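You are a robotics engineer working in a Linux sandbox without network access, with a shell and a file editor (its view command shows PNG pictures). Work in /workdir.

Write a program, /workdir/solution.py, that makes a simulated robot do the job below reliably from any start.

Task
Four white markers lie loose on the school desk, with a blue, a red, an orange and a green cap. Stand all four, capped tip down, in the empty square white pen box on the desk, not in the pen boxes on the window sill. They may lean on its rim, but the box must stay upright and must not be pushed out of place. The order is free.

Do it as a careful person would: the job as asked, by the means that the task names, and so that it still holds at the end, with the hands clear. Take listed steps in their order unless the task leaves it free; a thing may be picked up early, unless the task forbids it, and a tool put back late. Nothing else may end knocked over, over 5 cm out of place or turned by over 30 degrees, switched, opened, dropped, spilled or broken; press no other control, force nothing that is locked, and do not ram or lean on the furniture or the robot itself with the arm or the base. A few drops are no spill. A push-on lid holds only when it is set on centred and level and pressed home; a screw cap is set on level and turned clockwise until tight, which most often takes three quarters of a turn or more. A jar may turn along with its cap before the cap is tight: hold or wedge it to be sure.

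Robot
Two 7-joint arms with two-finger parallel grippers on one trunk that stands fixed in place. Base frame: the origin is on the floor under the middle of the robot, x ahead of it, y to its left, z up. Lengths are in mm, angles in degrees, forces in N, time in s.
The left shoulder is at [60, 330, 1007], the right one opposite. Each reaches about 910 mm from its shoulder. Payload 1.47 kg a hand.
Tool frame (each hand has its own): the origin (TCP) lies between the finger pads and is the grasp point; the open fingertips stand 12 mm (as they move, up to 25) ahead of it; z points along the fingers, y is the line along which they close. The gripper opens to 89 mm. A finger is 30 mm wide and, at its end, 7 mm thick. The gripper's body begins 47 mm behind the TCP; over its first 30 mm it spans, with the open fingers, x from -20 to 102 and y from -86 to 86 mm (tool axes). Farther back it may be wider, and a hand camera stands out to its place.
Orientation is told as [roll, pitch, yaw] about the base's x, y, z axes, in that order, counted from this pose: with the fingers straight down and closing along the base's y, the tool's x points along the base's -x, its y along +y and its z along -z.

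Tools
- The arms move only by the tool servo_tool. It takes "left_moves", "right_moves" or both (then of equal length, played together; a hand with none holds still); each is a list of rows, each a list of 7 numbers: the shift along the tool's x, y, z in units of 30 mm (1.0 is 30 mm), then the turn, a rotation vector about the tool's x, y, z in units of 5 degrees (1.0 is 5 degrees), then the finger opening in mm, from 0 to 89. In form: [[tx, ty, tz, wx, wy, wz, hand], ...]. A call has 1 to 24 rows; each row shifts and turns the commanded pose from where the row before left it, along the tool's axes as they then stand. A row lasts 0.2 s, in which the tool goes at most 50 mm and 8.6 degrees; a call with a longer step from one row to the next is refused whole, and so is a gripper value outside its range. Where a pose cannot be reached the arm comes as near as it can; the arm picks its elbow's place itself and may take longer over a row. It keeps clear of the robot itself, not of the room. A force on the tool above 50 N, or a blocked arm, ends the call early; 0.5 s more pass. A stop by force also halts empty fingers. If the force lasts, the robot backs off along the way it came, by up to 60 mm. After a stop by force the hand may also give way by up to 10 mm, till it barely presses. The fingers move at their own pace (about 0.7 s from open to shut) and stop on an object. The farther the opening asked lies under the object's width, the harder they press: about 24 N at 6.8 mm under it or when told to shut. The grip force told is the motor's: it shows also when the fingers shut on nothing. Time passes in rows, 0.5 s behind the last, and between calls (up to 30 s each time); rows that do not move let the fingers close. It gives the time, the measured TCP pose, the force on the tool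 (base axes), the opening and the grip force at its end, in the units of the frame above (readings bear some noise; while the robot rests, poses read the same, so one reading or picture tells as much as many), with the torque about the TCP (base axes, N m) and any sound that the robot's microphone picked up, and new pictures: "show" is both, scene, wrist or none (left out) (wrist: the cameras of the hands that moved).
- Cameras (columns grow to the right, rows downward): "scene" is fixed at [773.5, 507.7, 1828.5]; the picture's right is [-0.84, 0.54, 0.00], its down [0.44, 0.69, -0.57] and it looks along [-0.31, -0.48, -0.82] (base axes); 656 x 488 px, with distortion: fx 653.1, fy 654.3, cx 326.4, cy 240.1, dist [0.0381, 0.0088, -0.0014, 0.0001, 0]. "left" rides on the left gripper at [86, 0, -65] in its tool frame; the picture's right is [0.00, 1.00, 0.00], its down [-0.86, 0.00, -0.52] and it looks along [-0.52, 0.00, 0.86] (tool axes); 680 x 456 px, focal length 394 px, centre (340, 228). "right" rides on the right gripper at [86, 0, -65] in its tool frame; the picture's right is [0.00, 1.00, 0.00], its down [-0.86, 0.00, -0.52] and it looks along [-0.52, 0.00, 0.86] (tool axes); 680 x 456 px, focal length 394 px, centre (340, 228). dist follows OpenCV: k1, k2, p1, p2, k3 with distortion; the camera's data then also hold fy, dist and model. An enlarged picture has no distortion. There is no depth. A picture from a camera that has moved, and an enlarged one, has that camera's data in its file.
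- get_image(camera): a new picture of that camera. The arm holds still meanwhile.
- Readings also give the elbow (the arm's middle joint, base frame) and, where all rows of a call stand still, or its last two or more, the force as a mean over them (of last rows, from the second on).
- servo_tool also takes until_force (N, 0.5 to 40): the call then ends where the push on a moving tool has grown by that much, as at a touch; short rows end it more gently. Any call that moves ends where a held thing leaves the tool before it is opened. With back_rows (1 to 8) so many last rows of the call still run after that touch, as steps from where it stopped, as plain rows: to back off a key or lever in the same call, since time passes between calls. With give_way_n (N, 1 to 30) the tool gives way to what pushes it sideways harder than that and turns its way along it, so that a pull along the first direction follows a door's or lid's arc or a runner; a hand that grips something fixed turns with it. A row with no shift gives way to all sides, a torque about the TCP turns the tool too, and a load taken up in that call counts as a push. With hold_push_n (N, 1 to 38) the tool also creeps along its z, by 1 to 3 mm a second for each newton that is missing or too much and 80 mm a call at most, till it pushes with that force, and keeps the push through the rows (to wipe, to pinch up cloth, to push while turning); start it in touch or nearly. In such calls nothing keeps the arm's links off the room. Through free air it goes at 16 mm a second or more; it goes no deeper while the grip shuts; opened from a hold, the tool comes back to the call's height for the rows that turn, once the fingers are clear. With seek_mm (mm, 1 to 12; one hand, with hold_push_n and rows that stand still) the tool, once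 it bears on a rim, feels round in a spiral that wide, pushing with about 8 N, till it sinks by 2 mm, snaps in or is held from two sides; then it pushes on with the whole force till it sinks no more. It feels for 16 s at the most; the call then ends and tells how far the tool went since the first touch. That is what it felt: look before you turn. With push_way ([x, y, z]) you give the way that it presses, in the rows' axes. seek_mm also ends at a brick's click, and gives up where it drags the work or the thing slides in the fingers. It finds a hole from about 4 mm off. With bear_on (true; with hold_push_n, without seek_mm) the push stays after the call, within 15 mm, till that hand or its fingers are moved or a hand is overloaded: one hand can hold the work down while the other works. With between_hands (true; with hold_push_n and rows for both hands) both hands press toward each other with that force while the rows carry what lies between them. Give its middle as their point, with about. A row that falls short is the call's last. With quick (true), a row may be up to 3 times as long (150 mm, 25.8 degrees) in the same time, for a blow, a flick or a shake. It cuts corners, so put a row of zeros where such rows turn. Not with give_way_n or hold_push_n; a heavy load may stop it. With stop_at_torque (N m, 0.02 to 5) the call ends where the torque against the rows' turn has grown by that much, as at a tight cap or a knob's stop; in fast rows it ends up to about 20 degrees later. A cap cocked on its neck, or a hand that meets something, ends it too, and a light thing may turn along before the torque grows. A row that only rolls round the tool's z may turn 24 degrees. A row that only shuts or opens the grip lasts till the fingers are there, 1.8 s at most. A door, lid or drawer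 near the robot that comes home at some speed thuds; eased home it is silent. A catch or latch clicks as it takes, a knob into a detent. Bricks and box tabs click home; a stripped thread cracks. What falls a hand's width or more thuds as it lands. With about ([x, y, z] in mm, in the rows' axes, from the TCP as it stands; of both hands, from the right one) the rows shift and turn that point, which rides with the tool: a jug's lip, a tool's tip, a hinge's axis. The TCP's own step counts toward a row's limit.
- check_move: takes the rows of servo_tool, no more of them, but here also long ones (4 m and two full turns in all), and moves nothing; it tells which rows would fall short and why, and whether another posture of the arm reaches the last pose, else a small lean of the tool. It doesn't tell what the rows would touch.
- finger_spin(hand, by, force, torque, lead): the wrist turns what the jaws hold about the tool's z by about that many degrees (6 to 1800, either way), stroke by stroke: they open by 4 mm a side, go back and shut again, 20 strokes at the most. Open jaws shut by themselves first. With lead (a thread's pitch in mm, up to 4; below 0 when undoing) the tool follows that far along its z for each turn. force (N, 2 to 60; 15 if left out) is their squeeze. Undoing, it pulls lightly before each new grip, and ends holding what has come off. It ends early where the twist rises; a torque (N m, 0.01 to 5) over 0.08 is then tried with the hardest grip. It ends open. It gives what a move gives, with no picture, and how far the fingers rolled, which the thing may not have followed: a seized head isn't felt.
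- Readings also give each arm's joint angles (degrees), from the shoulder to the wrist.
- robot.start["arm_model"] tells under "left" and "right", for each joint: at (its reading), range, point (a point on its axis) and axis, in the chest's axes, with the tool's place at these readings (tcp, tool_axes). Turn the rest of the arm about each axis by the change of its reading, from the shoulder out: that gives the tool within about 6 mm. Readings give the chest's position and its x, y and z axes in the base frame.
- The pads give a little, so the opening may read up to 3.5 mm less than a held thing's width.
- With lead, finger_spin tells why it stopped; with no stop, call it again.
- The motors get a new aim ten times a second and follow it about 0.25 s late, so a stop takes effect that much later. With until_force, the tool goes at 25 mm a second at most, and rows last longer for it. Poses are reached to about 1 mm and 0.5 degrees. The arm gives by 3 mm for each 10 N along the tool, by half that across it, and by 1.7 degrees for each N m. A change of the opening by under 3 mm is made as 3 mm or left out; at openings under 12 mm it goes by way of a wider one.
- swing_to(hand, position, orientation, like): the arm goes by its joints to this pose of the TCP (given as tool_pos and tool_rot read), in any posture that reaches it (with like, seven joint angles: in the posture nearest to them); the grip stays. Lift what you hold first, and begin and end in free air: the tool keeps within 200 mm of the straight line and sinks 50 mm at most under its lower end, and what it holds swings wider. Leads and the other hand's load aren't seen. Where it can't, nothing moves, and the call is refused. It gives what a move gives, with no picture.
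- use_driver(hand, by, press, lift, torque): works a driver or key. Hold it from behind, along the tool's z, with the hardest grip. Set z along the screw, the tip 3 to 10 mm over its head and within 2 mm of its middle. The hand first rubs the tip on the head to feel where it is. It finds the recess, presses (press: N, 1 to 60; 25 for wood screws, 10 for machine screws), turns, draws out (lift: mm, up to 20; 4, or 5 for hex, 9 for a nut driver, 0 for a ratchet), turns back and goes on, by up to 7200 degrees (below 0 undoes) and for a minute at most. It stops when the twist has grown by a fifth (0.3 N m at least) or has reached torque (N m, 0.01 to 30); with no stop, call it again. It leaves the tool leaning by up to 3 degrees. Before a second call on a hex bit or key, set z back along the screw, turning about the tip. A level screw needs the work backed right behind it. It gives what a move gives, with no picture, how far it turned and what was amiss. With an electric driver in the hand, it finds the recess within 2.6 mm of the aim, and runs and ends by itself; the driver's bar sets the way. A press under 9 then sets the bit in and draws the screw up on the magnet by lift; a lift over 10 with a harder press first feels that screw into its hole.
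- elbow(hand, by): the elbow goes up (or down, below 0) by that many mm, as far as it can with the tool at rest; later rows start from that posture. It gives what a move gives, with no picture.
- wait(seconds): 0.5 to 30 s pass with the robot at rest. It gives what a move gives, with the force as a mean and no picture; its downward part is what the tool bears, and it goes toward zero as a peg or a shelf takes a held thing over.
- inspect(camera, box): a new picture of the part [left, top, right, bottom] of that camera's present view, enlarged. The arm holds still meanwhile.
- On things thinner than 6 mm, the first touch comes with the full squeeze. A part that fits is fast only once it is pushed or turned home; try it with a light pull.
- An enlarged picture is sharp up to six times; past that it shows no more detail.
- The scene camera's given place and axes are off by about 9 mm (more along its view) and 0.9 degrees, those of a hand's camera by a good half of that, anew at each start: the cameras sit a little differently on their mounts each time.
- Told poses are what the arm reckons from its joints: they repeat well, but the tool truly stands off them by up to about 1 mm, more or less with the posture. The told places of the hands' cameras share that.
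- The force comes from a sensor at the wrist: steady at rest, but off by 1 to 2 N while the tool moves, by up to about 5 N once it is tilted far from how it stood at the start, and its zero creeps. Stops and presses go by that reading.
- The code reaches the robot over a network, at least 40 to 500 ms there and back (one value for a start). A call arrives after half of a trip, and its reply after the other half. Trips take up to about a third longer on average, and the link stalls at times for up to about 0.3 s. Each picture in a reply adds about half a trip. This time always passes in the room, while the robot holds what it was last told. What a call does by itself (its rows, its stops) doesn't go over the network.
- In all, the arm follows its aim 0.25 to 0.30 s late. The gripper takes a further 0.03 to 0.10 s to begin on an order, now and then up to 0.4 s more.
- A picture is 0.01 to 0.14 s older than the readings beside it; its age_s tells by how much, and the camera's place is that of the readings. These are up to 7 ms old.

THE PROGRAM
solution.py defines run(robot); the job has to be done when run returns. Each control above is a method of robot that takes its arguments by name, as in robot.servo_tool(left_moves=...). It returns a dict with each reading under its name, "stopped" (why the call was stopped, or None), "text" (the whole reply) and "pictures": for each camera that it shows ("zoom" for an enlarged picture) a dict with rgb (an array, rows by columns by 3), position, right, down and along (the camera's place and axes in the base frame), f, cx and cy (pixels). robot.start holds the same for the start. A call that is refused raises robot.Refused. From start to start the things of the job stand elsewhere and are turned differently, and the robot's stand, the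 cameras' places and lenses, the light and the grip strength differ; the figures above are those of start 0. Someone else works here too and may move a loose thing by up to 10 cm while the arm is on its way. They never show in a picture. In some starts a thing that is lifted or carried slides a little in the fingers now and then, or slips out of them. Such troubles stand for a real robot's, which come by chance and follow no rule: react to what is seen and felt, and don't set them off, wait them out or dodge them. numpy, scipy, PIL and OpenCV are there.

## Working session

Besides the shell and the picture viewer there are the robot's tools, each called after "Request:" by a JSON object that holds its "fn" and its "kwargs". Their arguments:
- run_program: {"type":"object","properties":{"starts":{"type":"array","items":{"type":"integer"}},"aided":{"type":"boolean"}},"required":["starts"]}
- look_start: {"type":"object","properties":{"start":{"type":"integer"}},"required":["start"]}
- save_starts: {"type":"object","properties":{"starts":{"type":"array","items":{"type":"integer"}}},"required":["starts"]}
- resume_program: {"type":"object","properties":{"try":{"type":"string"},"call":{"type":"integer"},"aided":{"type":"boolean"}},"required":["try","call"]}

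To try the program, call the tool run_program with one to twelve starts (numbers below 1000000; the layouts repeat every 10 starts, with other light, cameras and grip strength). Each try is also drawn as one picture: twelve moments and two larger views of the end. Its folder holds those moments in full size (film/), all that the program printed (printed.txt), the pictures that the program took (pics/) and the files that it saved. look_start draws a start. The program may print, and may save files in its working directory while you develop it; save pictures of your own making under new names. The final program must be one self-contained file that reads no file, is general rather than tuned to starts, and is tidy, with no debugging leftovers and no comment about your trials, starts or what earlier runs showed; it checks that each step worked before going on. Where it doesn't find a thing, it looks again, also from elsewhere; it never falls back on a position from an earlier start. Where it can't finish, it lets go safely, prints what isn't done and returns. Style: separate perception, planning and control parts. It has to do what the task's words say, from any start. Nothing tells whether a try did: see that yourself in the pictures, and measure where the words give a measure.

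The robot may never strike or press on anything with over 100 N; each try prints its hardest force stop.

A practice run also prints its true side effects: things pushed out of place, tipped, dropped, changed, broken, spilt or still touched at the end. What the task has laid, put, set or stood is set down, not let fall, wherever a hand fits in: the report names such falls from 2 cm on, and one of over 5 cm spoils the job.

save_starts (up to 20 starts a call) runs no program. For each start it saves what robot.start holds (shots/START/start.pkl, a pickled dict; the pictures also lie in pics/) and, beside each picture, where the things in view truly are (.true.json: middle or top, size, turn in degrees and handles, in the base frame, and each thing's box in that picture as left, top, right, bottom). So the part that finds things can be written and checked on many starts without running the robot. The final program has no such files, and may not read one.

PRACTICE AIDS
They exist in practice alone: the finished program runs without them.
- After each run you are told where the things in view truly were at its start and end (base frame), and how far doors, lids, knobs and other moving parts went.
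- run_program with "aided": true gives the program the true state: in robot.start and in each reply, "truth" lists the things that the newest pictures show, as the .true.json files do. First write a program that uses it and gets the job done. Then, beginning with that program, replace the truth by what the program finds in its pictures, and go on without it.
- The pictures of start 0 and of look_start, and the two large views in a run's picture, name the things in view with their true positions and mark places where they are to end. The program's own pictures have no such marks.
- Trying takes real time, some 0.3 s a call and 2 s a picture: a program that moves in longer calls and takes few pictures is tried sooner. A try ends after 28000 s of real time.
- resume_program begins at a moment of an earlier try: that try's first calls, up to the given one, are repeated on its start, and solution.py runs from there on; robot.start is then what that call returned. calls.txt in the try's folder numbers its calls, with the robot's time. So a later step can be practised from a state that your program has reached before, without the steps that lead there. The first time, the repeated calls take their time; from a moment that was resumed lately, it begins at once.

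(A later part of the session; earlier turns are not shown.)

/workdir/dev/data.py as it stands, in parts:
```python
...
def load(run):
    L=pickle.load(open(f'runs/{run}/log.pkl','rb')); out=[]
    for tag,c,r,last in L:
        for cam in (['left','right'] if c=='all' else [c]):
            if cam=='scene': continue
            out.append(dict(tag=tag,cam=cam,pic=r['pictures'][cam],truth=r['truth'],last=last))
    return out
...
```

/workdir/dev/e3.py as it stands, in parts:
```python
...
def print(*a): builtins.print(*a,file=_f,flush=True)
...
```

```bash
cd /workdir; ls; ls src dev; cat src/a_head.py
```

```text
dev
pics
runs
shots
solution.py
src
start0
dev:
P.py
cal.py
data.py
e1.py
e2.py
e3.py
ext.py
g1.py
ikfit.py
kin.py
lamp.py
lib.py
m.png
m2.py
m_left0.png
m_left1.png
m_right0.png
m_right1.png
m_scene0.png
m_scene1.png
mont.py
show.py
t1.py
t2.py
tr.py
tr2.py

src:
a_head.py
b_perc.py
"""Stand the four markers, cap down, in the white pen box on the desk.

Each marker is pinched near its tail from above, tipped upright low over the desk, carried over
the box and set down on the box's floor so that it leans into a place of its own. The free hand
watches the box and the marker from the side. Lengths are in mm and angles in degrees.
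"""
import itertools
from dataclasses import dataclass

import cv2
import numpy as np
from scipy.optimize import least_squares
from scipy.spatial.transform import Rotation

# ======================================================================================
# Shapes and geometry
# ======================================================================================

HANDS = ("left", "right")
SIDE = {"left": 1, "right": -1}
OTHER = {"left": "right", "right": "left"}
COLOURS = ("red", "orange", "green", "blue")
UP = np.array([0.0, 0.0, 1.0])

MARKER_LENGTH, CAP_LENGTH, MARKER_RADIUS = 129.0, 43.0, 8.0
BOX_HALF, BOX_HEIGHT, BOX_WALL, BOX_FLOOR = 37.5, 100.0, 2.5, 3.5

TOOL_DOWN = np.diag([-1.0, 1.0, -1.0])
CAMERA_PLACE = np.array([86.0, 0.0, -65.0])
CAMERA_AXES = np.array([[0.0, 1.0, 0.0], [-0.8556, 0.0, -0.5176], [-0.5176, 0.0, 0.8556]]).T


def unit(v):
    v = np.asarray(v, float)
    return v / np.maximum(np.linalg.norm(v, axis=-1, keepdims=True), 1e-9)


def dot(a, b):
    return (a * b).sum(-1, keepdims=True)


def heading(yaw):
    """The level unit vector(s) at this yaw."""
    a = np.radians(yaw)
    return np.stack([np.cos(a), np.sin(a), np.zeros_like(a)], -1)


def yaw_of(v):
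    return float(np.degrees(np.arctan2(v[1], v[0])))


def wrap(angle, period=360.0):
    return (angle + period / 2) % period - period / 2


def turn(axis, angle):
    return Rotation.from_rotvec(unit(axis) * np.radians(angle)).as_matrix()


def turn_between(a, b):
    """The smallest rotation that takes the unit vector a to b."""
    return turn(np.cross(a, b), np.degrees(np.arccos(np.clip(a @ b, -1, 1))))


def grid(*ranges):
    return np.stack(np.meshgrid(*ranges, indexing="ij"), -1).reshape(-1, len(ranges)).astype(float)


def ramp(x, low, high):
    """0 at low, 1 at high, straight in between."""
    return np.clip((x - low) / (high - low), 0, 1)


@dataclass
class Pose:
    """A place and its axes (the columns) in the base frame."""
    place: np.ndarray
    axes: np.ndarray

    def to_base(self, points):
        return points @ self.axes.T + self.place

    def to_local(self, points):
        return (points - self.place) @ self.axes

    def shifted(self, by):
        return Pose(self.place + by, self.axes)

    def apart(self, other):
        """Distance and angle to another pose."""
        angle = Rotation.from_matrix(self.axes.T @ other.axes).magnitude()
        return float(np.linalg.norm(other.place - self.place)), float(np.degrees(angle))

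    def way_to(self, other, step, angle_step):
        """Evenly spaced poses from here (left out) to another pose."""
        distance, angle = self.apart(other)
        count = int(max(1, np.ceil(distance / step), np.ceil(angle / angle_step)))
        spin = Rotation.from_matrix(self.axes.T @ other.axes).as_rotvec()
        return [Pose(self.place + (other.place - self.place) * t,
                     self.axes @ Rotation.from_rotvec(spin * t).as_matrix())
                for t in np.arange(1, count + 1) / count]


@dataclass
class Marker:
    """The middle of the cap's end, and the direction from there to the tail."""
    tip: np.ndarray
    axis: np.ndarray

    def at(self, along):
        return self.tip + np.multiply.outer(along, self.axis)

    @property
    def middle(self):
        return self.at(MARKER_LENGTH / 2)

    def to_base(self, pose):
        return Marker(pose.to_base(self.tip), pose.axes @ self.axis)

    def to_local(self, pose):
        return Marker(pose.to_local(self.tip), self.axis @ pose.axes)

    def apart(self, other):
        """How far the ends lie from another marker's, at the most."""
        ends = np.array([0.0, MARKER_LENGTH])
        return float(np.linalg.norm(self.at(ends) - other.at(ends), axis=1).max())


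@dataclass
class Box:
    """The middle of the pen box's underside, and the yaw of one of its sides."""
    foot: np.ndarray
    yaw: float

    @property
    def pose(self):
        return Pose(self.foot, turn(UP, self.yaw))


def fingertip_ahead(opening):
    """How far the fingertips stand ahead of the TCP."""
    return 25.0 - 13.0 * (opening / 89.0) ** 2.7


def hand_blocks(opening):
    """The hand as blocks [lowest corner, highest corner] in its tool frame, fingers first."""
    gap, end = opening / 2, fingertip_ahead(opening)
    finger = np.array([[[-15, gap, end - 11], [15, gap + 7, end]],
                       [[-15, gap, end - 45], [15, gap + 14, end - 11]],
                       [[-15, gap + 4, -47], [15, gap + 20, end - 36]],
                       [[-8, gap + 14, -70], [8, min(gap + 54, 86), end - 52]]])
    mirrored = np.sort(finger * [1, -1, 1], axis=1)
    body = np.array([[[-20, -57, -77], [28, 57, -47]],
                     [[-28, -55, -110], [32, 55, -77]],
                     [[-38, -60, -180], [38, 60, -110]],
                     [[-57, -18, -125], [-28, 18, -84]],
                     [[32, -7, -132], [80, 7, -92]],
                     [[78, -16, -80], [103, 16, -65]],
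                     [[78, -16, -101], [111, 16, -80]]])
    return np.concatenate([finger, mirrored, body])


FINGER_BLOCKS = 8


def block_corners(blocks):
    pick = grid([0, 1], [0, 1], [0, 1])
    return blocks[:, :1] * (1 - pick) + blocks[:, 1:] * pick
```

```bash
cd /workdir; cat src/b_perc.py
```

```text
# ======================================================================================
# Perception
# ======================================================================================

CAP_HUES = {"red": (0, 11), "orange": (26, 14), "green": (130, 30), "blue": (220, 20)}  # middle, spread
MARKER_SEEN, BOX_SEEN = 0.42, 0.42  # the least match that counts


class Camera:
    """What is learned about a hand camera: how it sits on its mount, and its colour cast."""

    def __init__(self):
        self.shift, self.twist, self.white = np.zeros(3), np.zeros(3), np.ones(3, np.float32)

    def learn_white(self, views):
        """White is the least warm of the bright and nearly grey colours in view."""
        pixels = np.concatenate([cv2.blur(v.rgb, (3, 3))[::3, ::3].reshape(-1, 3) for v in views]) + 1.0
        red, green, blue = np.log(pixels).T
        warmth, tint = red - blue, green - (red + blue) / 2
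        grey = (np.abs(tint) < 0.06) & (warmth > -0.35) & (green > np.median(green)) & (pixels.max(1) < 252)
        if grey.sum() > 100:
            low, high = np.percentile(warmth[grey], [2, 12])
            white = pixels[grey & (warmth >= low) & (warmth <= high)].mean(0)
            self.white = (white / white.mean()).astype(np.float32)
        for view in views:
            view.layers.clear()


class View:
    """One picture of a hand camera. Hands in the picture are masked out."""

    def __init__(self, picture, camera, hands):
        self.rgb = np.ascontiguousarray(picture["rgb"])
        self.camera, self.hands = camera, hands
        self.f, self.centre = float(picture["f"]), np.array([picture["cx"], picture["cy"]]) - 0.5
        self.told = Pose(np.array(picture["position"], float),
                         np.array([picture["right"], picture["down"], picture["along"]], float).T)
        self.layers = {}

    @property
    def pose(self):
        twist = Rotation.from_rotvec(self.camera.twist, degrees=True).as_matrix()
        return Pose(self.told.to_base(self.camera.shift), self.told.axes @ twist)

    def project(self, points):
        local = self.pose.to_local(points)
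        pixels = local[..., :2] * (self.f / np.maximum(local[..., 2:], 1.0)) + self.centre
        return np.where(local[..., 2:] > 1.0, np.clip(pixels, -2000, 2000), -2000).astype(np.float32)

    def on_level(self, pixels, height):
        """Where the rays of these pixels come down to a height; those that don't are left out."""
        pose = self.pose
        rays = np.c_[(pixels - self.centre) / self.f, np.ones(len(pixels))] @ pose.axes.T
        rays = rays[rays[:, 2] < -0.2]
        return pose.place + rays * (height - pose.place[2]) / rays[:, 2:]

    def layer(self, name, blur=0.0):
        """The picture as 'colour', 'open' (not hidden by a hand), 'white' or a cap's colour."""
        if (name, blur) not in self.layers:
            self.layers[name, blur] = (cv2.GaussianBlur(self.layer(name), (0, 0), blur) if blur
                                       else self._make_layer(name).astype(np.float32))
        return self.layers[name, blur]

    def sample(self, name, pixels, blur=0.0):
        flat = pixels.reshape(-1, 2)
        padded = np.concatenate([flat, np.zeros((512 - len(flat) % 512, 2), np.float32)]).reshape(-1, 512, 2)
        layer = self.layer(name, blur)
        values = cv2.remap(layer, padded, None, cv2.INTER_LINEAR)
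        return values.reshape(-1, *layer.shape[2:])[:len(flat)].reshape(*pixels.shape[:-1], *layer.shape[2:])

    def _make_layer(self, name):
        if name == "colour":
            return self.rgb / self.camera.white
        if name == "open":
            return self._not_hidden()
        colour = self.layer("colour", 0.8)
        if name == "white":
            red, green, blue = np.moveaxis(np.log(colour + 4), -1, 0)
            return (ramp(red - blue, 0.42, 0.2) * ramp(red - blue, -0.45, -0.25)
                    * ramp(np.abs(green - (red + blue) / 2), 0.16, 0.08) * ramp(colour[..., 1], 15, 35))
        hue, saturation, value = np.moveaxis(cv2.cvtColor(colour, cv2.COLOR_RGB2HSV), -1, 0)
        middle, spread = CAP_HUES[name]
        return (ramp(np.abs(wrap(hue - middle)), spread + 3, spread - 3)
                * ramp(saturation, 0.42, 0.56) * ramp(value, 25, 50))

    def _not_hidden(self):
        hidden = np.zeros(self.rgb.shape[:2], np.uint8)
        for pose, opening in self.hands:
            for corners in pose.to_base(block_corners(hand_blocks(opening))):
                if self.pose.to_local(corners)[:, 2].min() > 25:
                    cv2.fillConvexPoly(hidden, cv2.convexHull(self.project(corners).astype(np.int32)), 1)
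        hidden = cv2.dilate(hidden, np.ones((5, 5), np.uint8))
        hidden[[0, -1]] = hidden[:, [0, -1]] = 1
        return 1 - hidden

    def share(self, name, points):
        """Per row of points: the sum of a layer over those in sight, and their number."""
        pixels = self.project(points)
        seen = self.sample("open", pixels)
        return np.stack([(self.sample(name, pixels) * seen).sum(-1), seen.sum(-1)])

    def contrast(self, points, across, band, weight=1.0):
        """Per row of edge points: the summed contrast across those in sight, and their number."""
        scale = self.f / np.linalg.norm(points[0].mean(0) - self.pose.place)
        band = max(band, 1.0 / scale)
        blur = max(0.7, 2 ** round(np.log2(band * scale / 2)))
        pixels = self.project(np.stack([points - across * band, points + across * band]))
        inner, outer = self.sample("colour", pixels, blur)
        seen = self.sample("open", pixels).min(0) * weight
        change = np.linalg.norm(inner - outer, axis=-1) / ((inner + outer).mean(-1) / 2 + 25)
        return np.stack([(change / (change + 0.3) * seen).sum(-1), seen.sum(-1)])


# ---- The cameras' mounts and the desk's height, from points seen in several pictures ----

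class Matches:
    """Pairs of pixels that show the same point in two of the views."""

    def __init__(self, views):
        self.views = views
        sift = cv2.SIFT_create(2000, contrastThreshold=0.01)
        features = []
        for view in views:
            mask = cv2.erode(view.layer("open").astype(np.uint8), np.ones((15, 15), np.uint8))
            points, marks = sift.detectAndCompute(cv2.cvtColor(view.rgb, cv2.COLOR_RGB2GRAY), mask)
            marks = np.zeros((0, 128), np.float32) if marks is None else marks
            features.append(([(np.array(p.pt) - 0.25 - view.centre) / view.f for p in points],
                             np.sqrt(marks / (marks.sum(1, keepdims=True) + 1e-6))))
        rows = []
        for (i, a), (j, b) in itertools.combinations(enumerate(features), 2):
            if min(len(a[0]), len(b[0])) > 1 and views[i].told.apart(views[j].told)[0] > 30:
                rows += [[i, *a[0][best.queryIdx], 1, j, *b[0][best.trainIdx], 1]
                         for best, second in cv2.BFMatcher().knnMatch(a[1], b[1], k=2)
                         if best.distance < 0.8 * second.distance]
        self.rows = np.array(rows).reshape(-1, 2, 4)

    def rays(self):
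        poses = [view.pose for view in self.views]
        index = self.rows[..., 0].astype(int)
        axes, places = np.array([p.axes for p in poses])[index], np.array([p.place for p in poses])[index]
        return places, unit(np.einsum("nkij,nkj->nki", axes, self.rows[..., 1:]))

    def misses(self):
        """By how many pixels the two rays of each pair miss each other."""
        places, rays = self.rays()
        base = places[:, 1] - places[:, 0]
        spread = np.sqrt((np.cross(rays, base[:, None]) ** 2).sum((1, 2)))
        return self.views[0].f * dot(np.cross(rays[:, 0], rays[:, 1]), base)[:, 0] / spread

    def points(self):
        places, rays = self.rays()
        normal = np.cross(rays[:, 0], rays[:, 1])
        along = dot(np.cross(places[:, 1] - places[:, 0], rays[:, 1]), normal) / (dot(normal, normal) + 1e-9)
        return (places[:, 0] + rays[:, 0] * along)[(np.abs(self.misses()) < 1.5) & (along[:, 0] > 0)]


def calibrate(cameras, views):
    """Correct the cameras' mounts so that the views agree. Gives the points that they show."""
    matches = Matches(views)
    matches.rows = matches.rows[np.abs(matches.misses()) < 20]
    usual = np.tile([4, 4, 4, 0.4, 0.4, 0.4], len(cameras))

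    def errors(x, tolerance):
        for camera, mount in zip(cameras, (x * usual).reshape(-1, 6)):
            camera.shift, camera.twist = mount[:3], mount[3:]
        return np.r_[np.arctan(matches.misses() / tolerance), x / 2]

    x = np.zeros(len(usual))
    for tolerance in (5, 2, 1):
        x = least_squares(errors, x, args=(tolerance,), max_nfev=30).x
    errors(x, 1)
    return matches.points()


def likely_levels(points):
    """The heights at which most of the points lie, the fullest first."""
    heights, levels = points[:, 2], []
    while len(heights) >= 5 and len(levels) < 3:
        near = np.abs(heights - heights[:, None]) < 8
        levels.append(float(np.median(heights[near[near.sum(1).argmax()]])))
        heights = heights[np.abs(heights - levels[-1]) > 30]
    return levels


# ---- Fitting a known shape to pictures ----

def mean_of(sums, least):
    """The mean from each view's (sum, number); it fades where too few points are in sight."""
    total, number = sum(sums)
    return total / np.maximum(number, least * np.sqrt(len(sums)))


def climb(score, start, steps, band):
    """Refine parameters on ever finer grids. score(rows of parameters, band of the edges)."""
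    best, steps = np.array(start, float), np.array(steps, float)
    offsets = grid(*[(-2, -1, 0, 1, 2) if step else (0,) for step in steps])
    offsets = offsets[np.argsort(np.abs(offsets).sum(1), kind="stable")]
    for shrink in (1, 2, 4, 8):
        tried = best + offsets * steps / shrink
        best = tried[score(tried, max(band / shrink, 0.6)).argmax()]
    return best


def peaks(rows, scores, count, apart):
    """The best rows that differ from each other by more than `apart` in some column."""
    found = []
    while len(rows) and len(found) < count:
        found.append(rows[scores.argmax()])
        keep = (np.abs(rows - found[-1]) > apart).any(1)
        rows, scores = rows[keep], scores[keep]
    return found


def marker_colours(views, colour, tips, axes):
    """0..1 for each supposed marker: how much its cap has that colour and its barrel is white."""
    tips, axes = tips[:, None], axes[:, None]
    cap = tips + axes * np.linspace(5, CAP_LENGTH - 3, 6)[:, None]
    barrel = tips + axes * np.linspace(CAP_LENGTH + 5, MARKER_LENGTH - 8, 7)[:, None]
    return (mean_of([view.share(colour, cap) for view in views], 1),
            mean_of([view.share("white", barrel) for view in views], 3))


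def marker_edges(views, tips, axes, band):
    """0..1 for each supposed marker: the contrast along its outline and the cap's border."""
    tips, axes = tips[:, None], axes[:, None]
    spine = tips + axes * np.linspace(4, MARKER_LENGTH - 4, 14)[:, None]
    arc = np.radians([-36, -18, 0, 18, 36])[:, None]
    sums = []
    for view in views:
        to_eye = view.pose.place - tips
        ahead = dot(to_eye, axes)
        near = unit(to_eye - axes * ahead)
        side = np.cross(axes, near)
        graze = np.minimum(MARKER_RADIUS / dot(to_eye, near), 0.9)
        edges = [(spine + out * MARKER_RADIUS, out)
                 for out in (near * graze + sign * side * np.sqrt(1 - graze ** 2) for sign in (-1, 1))]
        for along, face in ((0, np.sign(ahead)), (CAP_LENGTH, 1), (MARKER_LENGTH, np.sign(MARKER_LENGTH - ahead))):
            rim = face * near * np.cos(arc) + side * np.sin(arc)
            edges.append((tips + axes * along + rim * MARKER_RADIUS, axes))
        points = np.concatenate([p for p, _ in edges], 1)
        across = np.concatenate([np.broadcast_to(out, p.shape) for p, out in edges], 1)
        sums.append(view.contrast(points, across, band))
    return mean_of(sums, 20)


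def marker_match(views, colour, tips, axes, band):
    cap, barrel = marker_colours(views, colour, tips, axes)
    return cap * barrel * marker_edges(views, tips, axes, band)


def lying(rows):
    """Rows of [middle x, y, z, yaw] as tips and axes."""
    axes = heading(rows[:, 3])
    return rows[:, :3] - axes * MARKER_LENGTH / 2, axes


def fit_lying_marker(views, colour, guess, free_height=False):
    """Refine a marker that lies level. Gives it and how well it matches (0..1)."""
    def score(rows, band):
        cap, barrel = marker_colours(views, colour, *lying(rows))
        return marker_edges(views, *lying(rows), band) + 0.1 * (cap + barrel)

    row = climb(score, [*guess.middle, yaw_of(guess.axis)], [3, 3, 4 * free_height, 2.5], 3.0)
    tips, axes = lying(row[None])
    return Marker(tips[0], axes[0]), float(marker_match(views, colour, tips, axes, 2.0)[0])


def find_lying_marker(views, colour, desk, free_height=False):
    """The marker of that colour on the desk, or None."""
    guesses, yaws = [], np.arange(0.0, 360.0, 6.0)
    for view in views:
        caps = view.layer(colour, 2.0) * view.layer("open") > 0.6
        places = view.on_level(np.argwhere(caps)[:, ::-1], desk + MARKER_RADIUS)
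        places = places[np.unique((places[:, :2] // 5), axis=0, return_index=True)[1]]
        places = places[np.linalg.norm(places - view.pose.place, axis=1) < 800]
        white = view.share("white", places[:, None, None] + heading(yaws)[:, None] * [[35], [60], [85]])
        place, yaw = np.nonzero(mean_of([white], 2) > 0.7)
        if len(place):
            rows = np.c_[places[place] + heading(yaws[yaw]) * (MARKER_LENGTH - CAP_LENGTH) / 2, yaws[yaw]]
            guesses += peaks(rows, marker_match([view], colour, *lying(rows), 5.0), 4, 25)
    if not guesses:
        return None
    rows = np.array(guesses)
    tips, axes = lying(np.array(peaks(rows, marker_match(views, colour, *lying(rows), 5.0), 3, 12)))
    marker, match = max((fit_lying_marker(views, colour, Marker(*guess), free_height) for guess in zip(tips, axes)),
                        key=lambda fit: fit[1])
    return marker if match > MARKER_SEEN else None


def box_edges(views, rows, band):
    """0..1 for each row of [foot x, y, z, yaw]: the contrast along the box's edges in sight."""
    out = heading(rows[:, 3:] + [0, 90, 180, 270])[:, :, None]
    along = np.cross(UP, out)
    foot, top = rows[:, None, None, :3], UP * BOX_HEIGHT
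    run = along * np.linspace(-28, 28, 5)[:, None]
    base = foot + out * BOX_HALF + run
    corner = foot + (out + along) * (BOX_HALF - 1) + UP * np.linspace(10, 90, 5)[:, None]
    sums = []
    for view in views:
        eye = view.pose.place
        facing = dot(eye - foot, out) > BOX_HALF
        edges = [(base + top - out * BOX_WALL * facing, along, np.ones_like(facing)),
                 (base, along, facing),
                 (corner, UP, facing != np.roll(facing, -1, axis=1))]
        points = np.concatenate([p for p, _, _ in edges], 2)
        across = np.concatenate([unit(np.cross(way, eye - p)) for p, way, _ in edges], 2)
        shown = np.concatenate([np.broadcast_to(s[..., 0], p.shape[:3]) for p, _, s in edges], 2)
        count = len(rows)
        sums.append(view.contrast(points.reshape(count, -1, 3), across.reshape(count, -1, 3), band,
                                  shown.reshape(count, -1)))
    return mean_of(sums, 30)


def box_white(views, feet):
    """0..1 for each supposed foot: how white the space looks that the box would fill."""
    inside = grid([-18, 18], [-18, 18], [15, 50, 85])
    return mean_of([view.share("white", feet[:, None] + inside) for view in views], 8)


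def fit_box(views, guess):
    """Refine an upright box. Gives it and how well it matches (0..1)."""
    row = climb(lambda rows, band: box_edges(views, rows, band), [*guess.foot, guess.yaw], [3, 3, 0, 4], 4.0)
    match = ramp(box_white(views, row[None, :3]), 0.2, 0.6) * box_edges(views, row[None], 2.0)
    return Box(row[:3], float(row[3])), float(match[0])


def find_box(views, around, radius):
    """The pen box standing on the desk within a radius of a point on it, or None."""
    offsets = grid(*[np.arange(-radius, radius + 1, 8)] * 2, [0])
    feet = around + offsets[np.linalg.norm(offsets, axis=1) <= radius]
    feet = feet[box_white(views, feet) > 0.5]
    if not len(feet):
        return None
    rows = np.concatenate([np.c_[feet, np.full(len(feet), yaw)] for yaw in range(0, 90, 10)])
    scores = np.concatenate([box_edges(views, part, 6.0) for part in np.array_split(rows, len(rows) // 1500 + 1)])
    box, match = max((fit_box(views, Box(row[:3], row[3])) for row in peaks(rows, scores, 6, 15)),
                     key=lambda fit: fit[1])
    return box if match > BOX_SEEN else None
```

```bash
cd /workdir; cat dev/lib.py dev/e3.py dev/kin.py
```

```text
import numpy as np, cv2, pickle
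from scipy.spatial.transform import Rotation as Rot
R0=np.diag([-1.,1,-1])
def rpy(r): return Rot.from_euler('xyz',r,degrees=True).as_matrix()@R0
def torpy(R): return Rot.from_matrix(R@R0.T).as_euler('xyz',degrees=True)
def frame(z,x):
    z=np.array(z,float); z/=np.linalg.norm(z); x=np.array(x,float); x=x-z*(x@z); x/=np.linalg.norm(x)
    return np.c_[x,np.cross(z,x),z]
CAMP=np.array([86,0,-65.]); CAMR=np.c_[[0,1,0],[-0.8556,0,-0.5176],[-0.5176,0,0.8556]]
def campose(pos,along,down):
    z=np.array(along,float); z/=np.linalg.norm(z); y=np.array(down,float); y-=z*(y@z); y/=np.linalg.norm(y)
    R=np.c_[np.cross(y,z),y,z]@CAMR.T
    return np.array(pos)-R@CAMP,R
class B:
    def __init__(s,robot):
        s.r=robot; s.last=robot.start; s.gap={'left':89,'right':89}; s.log=[]
    def pose(s,h): return np.array(s.last[h+'_tool_pos']),rpy(s.last[h+'_tool_rot'])
    def rows(s,h,p,R,gap,step=40,turn=7):
        p0,Ra=s.pose(h); p=np.array(p,float)
        rv=Rot.from_matrix(Ra.T@R).as_rotvec()
        n=int(max(1,np.ceil(np.linalg.norm(p-p0)/step),np.ceil(np.degrees(np.linalg.norm(rv))/turn)))
        out=[]
        for i in range(n):
            Ri=Ra@Rot.from_rotvec(rv*i/n).as_matrix()
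            out.append([*map(float,Ri.T@(p-p0)/n/30),*map(float,np.degrees(rv)/n/5),float(gap)])
        return out
    def go(s,h,p,R,gap=None,step=40,turn=7,**k):
        if gap is not None: s.gap[h]=gap
        rows=s.rows(h,p,R,s.gap[h],step,turn)
        for i in range(0,len(rows),24):
            s.last=s.r.servo_tool(**{h+'_moves':rows[i:i+24]},**k)
            if s.last['stopped']: break
        p1,R1=s.pose(h)
        print(h,'go',np.round(p,1),'err',(p1-p).round(1),np.degrees(Rot.from_matrix(R1@R.T).magnitude()).round(1),'q',s.last[h+'_joint angles'],'F',s.last[h+'_ft_force'],'gap',s.last[h+'_finger_gap'],s.last[h+'_grasp_force'],'t',s.last['time_s'],s.last['stopped'])
        return s.last
    def grip(s,h,g):
        return s.go(h,*s.pose(h),gap=g)
    def pic(s,c,tag=''):
        r=s.r.get_image(camera=c); s.log.append((tag,c,r,s.last)); pickle.dump(s.log,open('log.pkl','wb')); return r
import builtins
_f=open('trace.txt','w')
def print(*a): builtins.print(*a,file=_f,flush=True)
def unit(v): v=np.array(v,float); return v/np.linalg.norm(v)
def az(a): return np.array([np.cos(np.radians(a)),np.sin(np.radians(a)),0])
Z=np.array([0,0,1.])
def run(robot):
    b=B(robot); b.log.append(('start','all',robot.start,robot.start))
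    def things(r,n): return [t for t in r['truth'] if t['name']==n]
    def truth(r,h=None):
        s=''
        for t in things(r,'marker'):
            s+=f" {t['centre']}/{t['tilt']}"
            if h:
                p,R=b.pose(h); q=R.T@(t['centre']-p)
                if abs(q[1])<6 and np.linalg.norm(q)<100: s+=f' INHAND{q.round(1)}'
        for t in things(r,'white pen box'): s+=f" box{t['centre']},{t['yaw']},{t['tilt']}"
        print('  T',s)
    box=things(robot.start,'white pen box')[0]
    ms=sorted({tuple(t['centre']) for t in things(robot.start,'marker')},key=lambda c:c[1])
    M={n:(np.array(c),az(a)) for n,c,a in zip(['green','orange','red','blue'],ms,[9,-6,-6,86])}
    c=np.array([*box['centre'][:2],720.])
    W=(np.mean(ms,0)+c)/2; W[2]=720
    S={'left':1,'right':-1}
    def look(h,cp,at,down,tag):
        b.go(h,*campose(cp,at-cp,down),89); r=b.pic(h,tag); truth(r); return r
    def observe(h): return look(h,c+[-130,S[h]*230,290],c+Z*115,az(S[h]*20),'obs')
    observe('right')
    for h in ['left','right']:
        s=S[h]
        look(h,W+[-170,s*110,400],W,az(0),'over')
        look(h,W+[-60,s*20,380],W,az(s*65),'turned')
        observe(h)
    slots=[((5,15),(23,23)),((5,-15),(23,-23)),((-19,-13),(-1,-23)),((-19,13),(-1,23))]
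    for n,(bot,top) in zip(['red','orange','green','blue'],slots):
        m,d=M[n]; h='left' if m[1]>40 else 'right'
        o='left' if h=='right' else 'right'
        print('==',n,h)
        observe(o)
        R=frame(-Z,-d)
        b.go(h,m+Z*170+d*0,R,36)
        r=b.pic(h,'hover'); truth(r)
        m=min((np.array(t['centre']) for t in things(r,'marker')),key=lambda q:np.linalg.norm(q-m))
        p=m+d*(64.5-9)+Z*19
        b.go(h,p+Z*110,R,36)
        b.go(h,p+Z*4,R,36); truth(b.last)
        b.go(h,p-Z*8,R,36,step=3,until_force=4)
        p,R=b.pose(h)
        b.go(h,p+Z*3,R); b.grip(h,0); b.grip(h,0)
        truth(b.pic(h,'grasped'),h)
        p,R=b.pose(h); tip=R.T@(m-d*64.5-p)
        b.go(h,p+Z*60,R); truth(b.pic(h,'lifted'),h)
        if b.last[h+'_finger_gap']<10: break
        b.go(h,p+Z*150,R); truth(b.last,h)
        box=things(b.pic(o,'obs'),'white pen box')[0]; c=np.array([*box['centre'][:2],720.])
        yaw=(box['yaw']+45)%90-45; u=az(yaw); v=az(yaw+90)
        B0=c+u*bot[0]+v*bot[1]+Z*5; B1=c+u*top[0]+v*top[1]+Z*100; ax=unit(B1-B0)
        R2=frame(np.cross(np.cross(ax,az(np.clip(yaw,-10,45) if h=='right' else np.clip(yaw,-45,10))),ax),-ax)
        def at(s): return B0+ax*s-R2@tip
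        b.go(h,at(140),R2)
        truth(b.pic(h,'above'),h); truth(b.pic(o,'above'),h)
        if b.last[h+'_finger_gap']<10: break
        b.go(h,at(25),R2,step=15); truth(b.last,h)
        b.go(h,at(-6),R2,step=3,until_force=3)
        truth(b.pic(o,'down'),h)
        b.grip(h,24); b.grip(h,24)
        p,R=b.pose(h)
        b.go(h,p-R[:,2]*30+Z*10,R)
        b.go(h,p-R[:,2]*60+Z*100,R)
        truth(b.pic(o,'released'))
        b.go(h,[430,S[h]*170,1020],R0)
    b.r.wait(seconds=2)
    look('left',c+[-60,20,330],c+Z*50,az(20),'final')
    b.pic('scene','final')
import pickle,numpy as np
from scipy.spatial.transform import Rotation as Rot
R0=np.diag([-1.,1,-1])
class Arm:
    def __init__(s,m,chest):
        s.at=np.radians(m['at']); s.rng=np.radians(m['range'])
        s.pt=np.array(m['point'])+chest; s.ax=np.array(m['axis']); s.ax/=np.linalg.norm(s.ax,axis=1)[:,None]
        s.tcp=np.array(m['tcp'])+chest; s.R=np.array(m['tool_axes']).T
    def fk(s,q):
        R=np.eye(3); t=np.zeros(3); P=[];A=[]
        for i in range(7):
            P.append(R@s.pt[i]+t); A.append(R@s.ax[i])
            r=Rot.from_rotvec(s.ax[i]*(q[i]-s.at[i])).as_matrix()
            t=t+R@(s.pt[i]-r@s.pt[i]); R=R@r
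        return R@s.tcp+t,R@s.R,np.array(P),np.array(A)
    def ik(s,p,R,q,n=100):
        q=q.copy()
        for _ in range(n):
            p1,R1,P,A=s.fk(q)
            e=np.r_[(p-p1)/300,Rot.from_matrix(R@R1.T).as_rotvec()]
            if np.linalg.norm(e)<1e-3: return q,True
            J=np.vstack([np.cross(A,p1-P).T/300,A.T])
            dq=J.T@np.linalg.solve(J@J.T+1e-3*np.eye(6),e)
            dq*=min(1,0.2/np.abs(dq).max())
            q=np.clip(q+dq,s.rng[:,0],s.rng[:,1])
        return q,False
if __name__=='__main__':
    d=pickle.load(open('shots/0/start.pkl','rb'))
    for h in ['left','right']:
        a=Arm(d['arm_model'][h],np.array(d['chest position']))
        p,R,P,A=a.fk(np.zeros(7)); print(h,p.round(1),R.round(2),P.round(1),A.round(2),sep='\n')
```

```bash
cd /workdir; ls runs runs/004_start2 runs/004_start2/*/ | head -120; cat dev/data.py dev/show.py dev/t1.py dev/t2.py dev/tr2.py; python3 -c "
import pickle
d=pickle.load(open('shots/0/start.pkl','rb'))
print(d.keys()); print(d['arm_model']); print(d['pictures']['left'].keys())"
```

```text
runs:
002_start0
003_start0
004_start1
004_start13
004_start2
004_start3
004_start4
004_start5
004_start6
004_start7
004_start8
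004_start9

runs/004_start2:
calls.txt
film
film.png
log.pkl
pics
printed.txt
solution.py
trace.txt

runs/004_start2/film/:
00_0s.png
01_13s.png
02_25s.png
03_43s.png
04_54s.png
05_64s.png
06_76s.png
07_88s.png
08_99s.png
09_119s.png
10_135s.png
11_140s.png

runs/004_start2/pics/:
000_left.json
000_left.png
000_right.json
000_right.png
000_scene.json
000_scene.png
002_right.json
002_right.png
004_left.json
004_left.png
007_left.json
007_left.png
009_left.json
009_left.png
012_right.json
012_right.png
014_right.json
014_right.png
017_right.json
017_right.png
019_left.json
019_left.png
021_right.json
021_right.png
029_right.json
029_right.png
032_right.json
032_right.png
034_left.json
034_left.png
036_right.json
036_right.png
037_left.json
037_left.png
041_left.json
041_left.png
047_left.json
047_left.png
051_left.json
051_left.png
053_right.json
053_right.png
061_right.json
061_right.png
063_right.json
063_right.png
066_left.json
066_left.png
068_right.json
068_right.png
069_left.json
069_left.png
073_left.json
073_left.png
079_left.json
079_left.png
083_left.json
083_left.png
085_right.json
085_right.png
093_right.json
093_right.png
095_right.json
095_right.png
098_left.json
098_left.png
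100_right.json
100_right.png
101_left.json
101_left.png
105_left.json
105_left.png
111_left.json
111_left.png
115_right.json
115_right.png
117_left.json
117_left.png
125_left.json
125_left.png
127_left.json
import pickle,glob,numpy as np
def load(run):
    L=pickle.load(open(f'runs/{run}/log.pkl','rb')); out=[]
    for tag,c,r,last in L:
        for cam in (['left','right'] if c=='all' else [c]):
            if cam=='scene': continue
            out.append(dict(tag=tag,cam=cam,pic=r['pictures'][cam],truth=r['truth'],last=last))
    return out
RUNS=[f'004_start{s}' for s in (1,2,3,4,5,6,7,8,9,13)]
import sys,pickle,numpy as np,cv2
L=pickle.load(open(sys.argv[1]+'/log.pkl','rb'))
idx=[int(a) for a in sys.argv[2:]]
ims=[]
for i in idx:
    tag,c,r,last=L[i]
    im=cv2.resize(r['pictures'][c]['rgb'][:,:,::-1],(600,402),interpolation=cv2.INTER_AREA); cv2.putText(im,f'{i} {tag} {c}',(10,25),0,.7,(0,255,255),2); ims.append(im)
while len(ims)%3: ims.append(0*ims[0])
cv2.imwrite('dev/m.png',np.vstack([np.hstack(ims[i:i+3]) for i in range(0,len(ims),3)]))
import sys,time; sys.path.insert(0,'dev')
from data import *
from P import *
import P
def tool(last,h): return Pose(np.array(last[h+'_tool_pos']),Rotation.from_euler('xyz',last[h+'_tool_rot'],degrees=True).as_matrix()@TOOL_DOWN)
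def mkviews(run):
    D=load(run); cams={h:Camera() for h in HANDS}
    for d in D: d['v']=View(d['pic'],cams[d['cam']],[(tool(d['last'],h),d['last'][h+'_finger_gap']) for h in HANDS])
    V=[d['v'] for d in D[:9]]
    for h in HANDS: cams[h].learn_white([v for v in V if v.camera is cams[h]])
    pts=calibrate(list(cams.values()),V)
    return D,cams,pts
def truths(d):
    ms=sorted({tuple(t['centre']) for t in d['truth'] if t['name']=='marker'},key=lambda c:c[1])
    b=[t for t in d['truth'] if t['name']=='white pen box'][0]
    return dict(zip(['green','orange','red','blue'],map(np.array,ms))),b
YAW=dict(green=19.6,orange=-12.4,red=-11.1,blue=86.8)
if __name__=='__main__':
  for run in RUNS:
    t0=time.time(); D,cams,pts=mkviews(run); V=[d['v'] for d in D[:9]]
    T,b=truths(D[0]); lev=likely_levels(pts); t1=time.time()
    print(run,'levels',np.round(lev),len(pts),[(c.shift.round(1).tolist(),c.white.round(2).tolist()) for c in cams.values()][:0])
    s=''
    for c in COLOURS:
        m=find_lying_marker(V,c,lev[0],True)
        s+=f' {c[0]}:'+('None' if m is None else f'{(m.middle-T[c]).round(1)} {wrap(yaw_of(m.axis)-YAW[c]):.1f} m{fit_lying_marker(V,c,m)[1]:.2f}')
    t2=time.time()
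    B=find_box(V,np.array([550,0,720.]),400)
    print('  ',s); print('   box',None if B is None else ((B.foot[:2]-b['centre'][:2]).round(1),round(wrap(B.yaw-b['yaw'],90),1),round(fit_box(V,B)[1],2)),'t',round(t1-t0,1),round(t2-t1,1),round(time.time()-t2,1))
import sys; sys.path.insert(0,'dev')
from t1 import *
YAW=dict(green=19.6,orange=-12.4,red=-11.1,blue=86.8)
S={c:[] for c in COLOURS}; Wd=[];Bd=[];Bx=[]
for run in RUNS:
    D,cams,pts=mkviews(run); V=[d['v'] for d in D[:9]]; T,b=truths(D[0])
    line=run+' '+str([c.white.round(2).tolist() for c in cams.values()])[:0]
    for c in COLOURS:
        m=Marker(T[c]-heading(YAW[c])*64.5,heading(YAW[c])); m,q=fit_lying_marker(V,c,m)
        line+=f' {c[0]} e{marker_edges(V,m.tip[None],m.axis[None],2.)[0]:.2f} '+str(np.round(marker_colours(V,c,m.tip[None],m.axis[None]),2).ravel())
        for v in V:
            px=v.project(m.at(np.array([15.,25,35]))); 
            if v.sample('open',px).min()<1: continue
            S[c].append(cv2.cvtColor(v.sample('colour',px,.8).mean(0)[None,None],cv2.COLOR_RGB2HSV)[0,0])
            f=lambda p:(lambda k:np.log(k[0]/k[2]))(v.sample('colour',v.project(p),.8).mean(0)+4)
            Bd.append(f(m.at(np.array([60.,80,100]))))
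            p=m.at(np.array([60.,80]))+np.cross(UP,m.axis)*-22
            if c=='green' and v.sample('open',v.project(p)).min()==1: Wd.append([f(p),*cv2.cvtColor(v.sample('colour',v.project(p),.8).mean(0)[None,None],cv2.COLOR_RGB2HSV)[0,0]])
    B,q=fit_box(V,Box(np.array([*b['centre'][:2],720.]),b['yaw']))
    print(line,'box',box_edges(V,np.array([[*B.foot,B.yaw]]),2.).round(2),box_white(V,B.foot[None]).round(2))
pc=lambda a:np.percentile(a,[0,3,50,97,100],axis=0).T.round(2).tolist()
for c in S: a=np.array(S[c],float); a[:,0]=wrap(a[:,0]-90)+90 if c!='red' else wrap(a[:,0]); print(c,pc(a))
print('body',pc(np.array(Bd,float))); print('wood',pc(np.array(Wd,float)))
import re,sys,numpy as np
for s in sys.argv[2:]:
    print('--- start',s); lastin=None; lastbox=None;t=0;tgt=''
    for l in open(f'runs/{sys.argv[1]}_start{s}/trace.txt'):
        if l.startswith('=='): print(l.strip(),end=' | '); lastin=None
        m=re.match(r'(\w+) go (\[.*?\]) err \[(.*?)\] (\S+) q (\[.*?\]) F (\[.*?\]) gap (\S+) (\S+) t (\S+) (.*)',l)
        if m:
            e=np.linalg.norm([float(a) for a in m[3].split()]); t=m[9]; tgt=m[2]
            if (m[10]!='None' and 'as was asked' not in m[10]) or (e>12 or float(m[4])>2): print('\n   !',m[1],m[2],'err',round(e),m[4],m[5],'gap',m[7],'t',t,m[10][:150])
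        m=re.search(r'/(\d+) INHAND\[(.*?)\]',l)
        if m:
            q=np.array([float(a) for a in m[2].split()])
            if lastin is None or np.linalg.norm(q-lastin)>1.6: print(f'in{q}/{m[1]}@{t}',end=' ')
            lastin=q
        m=re.search(r'box\[(.*?)\],(\S+),',l)
        if m:
            q=np.array([float(a) for a in m[1].split(',')])
            if lastbox is not None and np.linalg.norm(q-lastbox)>3: print(f'BOX{q}@{t}',end=' ')
            lastbox=q
    print()
dict_keys(['stopped', 'text', 'time_s', 'left_tool_pos', 'left_tool_rot', 'left_ft_force', 'left_torque', 'left_finger_gap', 'left_grasp_force', 'left_joint angles', 'left_elbow', 'right_tool_pos', 'right_tool_rot', 'right_ft_force', 'right_torque', 'right_finger_gap', 'right_grasp_force', 'right_joint angles', 'right_elbow', 'chest position', 'chest axes', 'pictures', 'arm_model'])
{'left': {'at': [65.57, -27.32, -25.22, 112.01, -11.33, 92.99, -137.74], 'range': [[-175.0, 175.0], [-116.0, 118.0], [-175.0, 175.0], [-3.0, 181.0], [-175.0, 175.0], [-95.0, 178.0], [-175.0, 175.0]], 'point': [[60.0, 330.0, 0.0], [60.0, 330.0, 0.0], [4.4, 452.4, 260.3], [42.2, 423.3, 282.1], [302.6, 207.0, 375.8], [302.6, 207.0, 375.8], [358.8, 156.0, 278.8]], 'axis': [[0.0, 0.0, -1.0], [0.9105, 0.4135, 0.0], [0.1898, -0.4179, -0.8885], [0.6672, 0.7187, -0.1955], [-0.7389, 0.6718, -0.0519], [0.6727, 0.7399, 0.0006], [-0.0003, -0.0006, 1.0]], 'slides': [False, False, False, False, False, False, False], 'tcp': [358.9, 156.1, 129.0], 'tool_axes': [[-1.0, 0.0003, -0.0003], [0.0003, 1.0, 0.0006], [0.0003, 0.0006, -1.0]]}, 'right': {'at': [78.17, -34.35, -43.83, 118.14, -23.1, 88.26, -139.49], 'range': [[-175.0, 175.0], [-116.0, 118.0], [-175.0, 175.0], [-3.0, 181.0], [-175.0, 175.0], [-95.0, 178.0], [-175.0, 175.0]],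 'point': [[60.0, -330.0, 0.0], [60.0, -330.0, 0.0], [26.1, -491.8, 241.9], [68.1, -468.7, 263.3], [349.7, -267.9, 324.1], [349.7, -267.9, 324.1], [407.6, -218.6, 227.1]], 'axis': [[0.0, 0.0, 1.0], [-0.9788, 0.2049, 0.0], [-0.1156, -0.5523, 0.8256], [-0.5889, 0.7075, 0.3908], [0.7599, 0.6493, -0.0304], [-0.6497, 0.7602, -0.0014], [0.0009, -0.0011, -1.0]], 'slides': [False, False, False, False, False, False, False], 'tcp': [407.7, -218.8, 77.3], 'tool_axes': [[-1.0, 0.0, -0.0009], [0.0, 1.0, -0.0011], [0.0009, -0.0011, -1.0]]}}
dict_keys(['position', 'right', 'down', 'along', 'f', 'cx', 'cy', 'age_s', 'rgb'])
```

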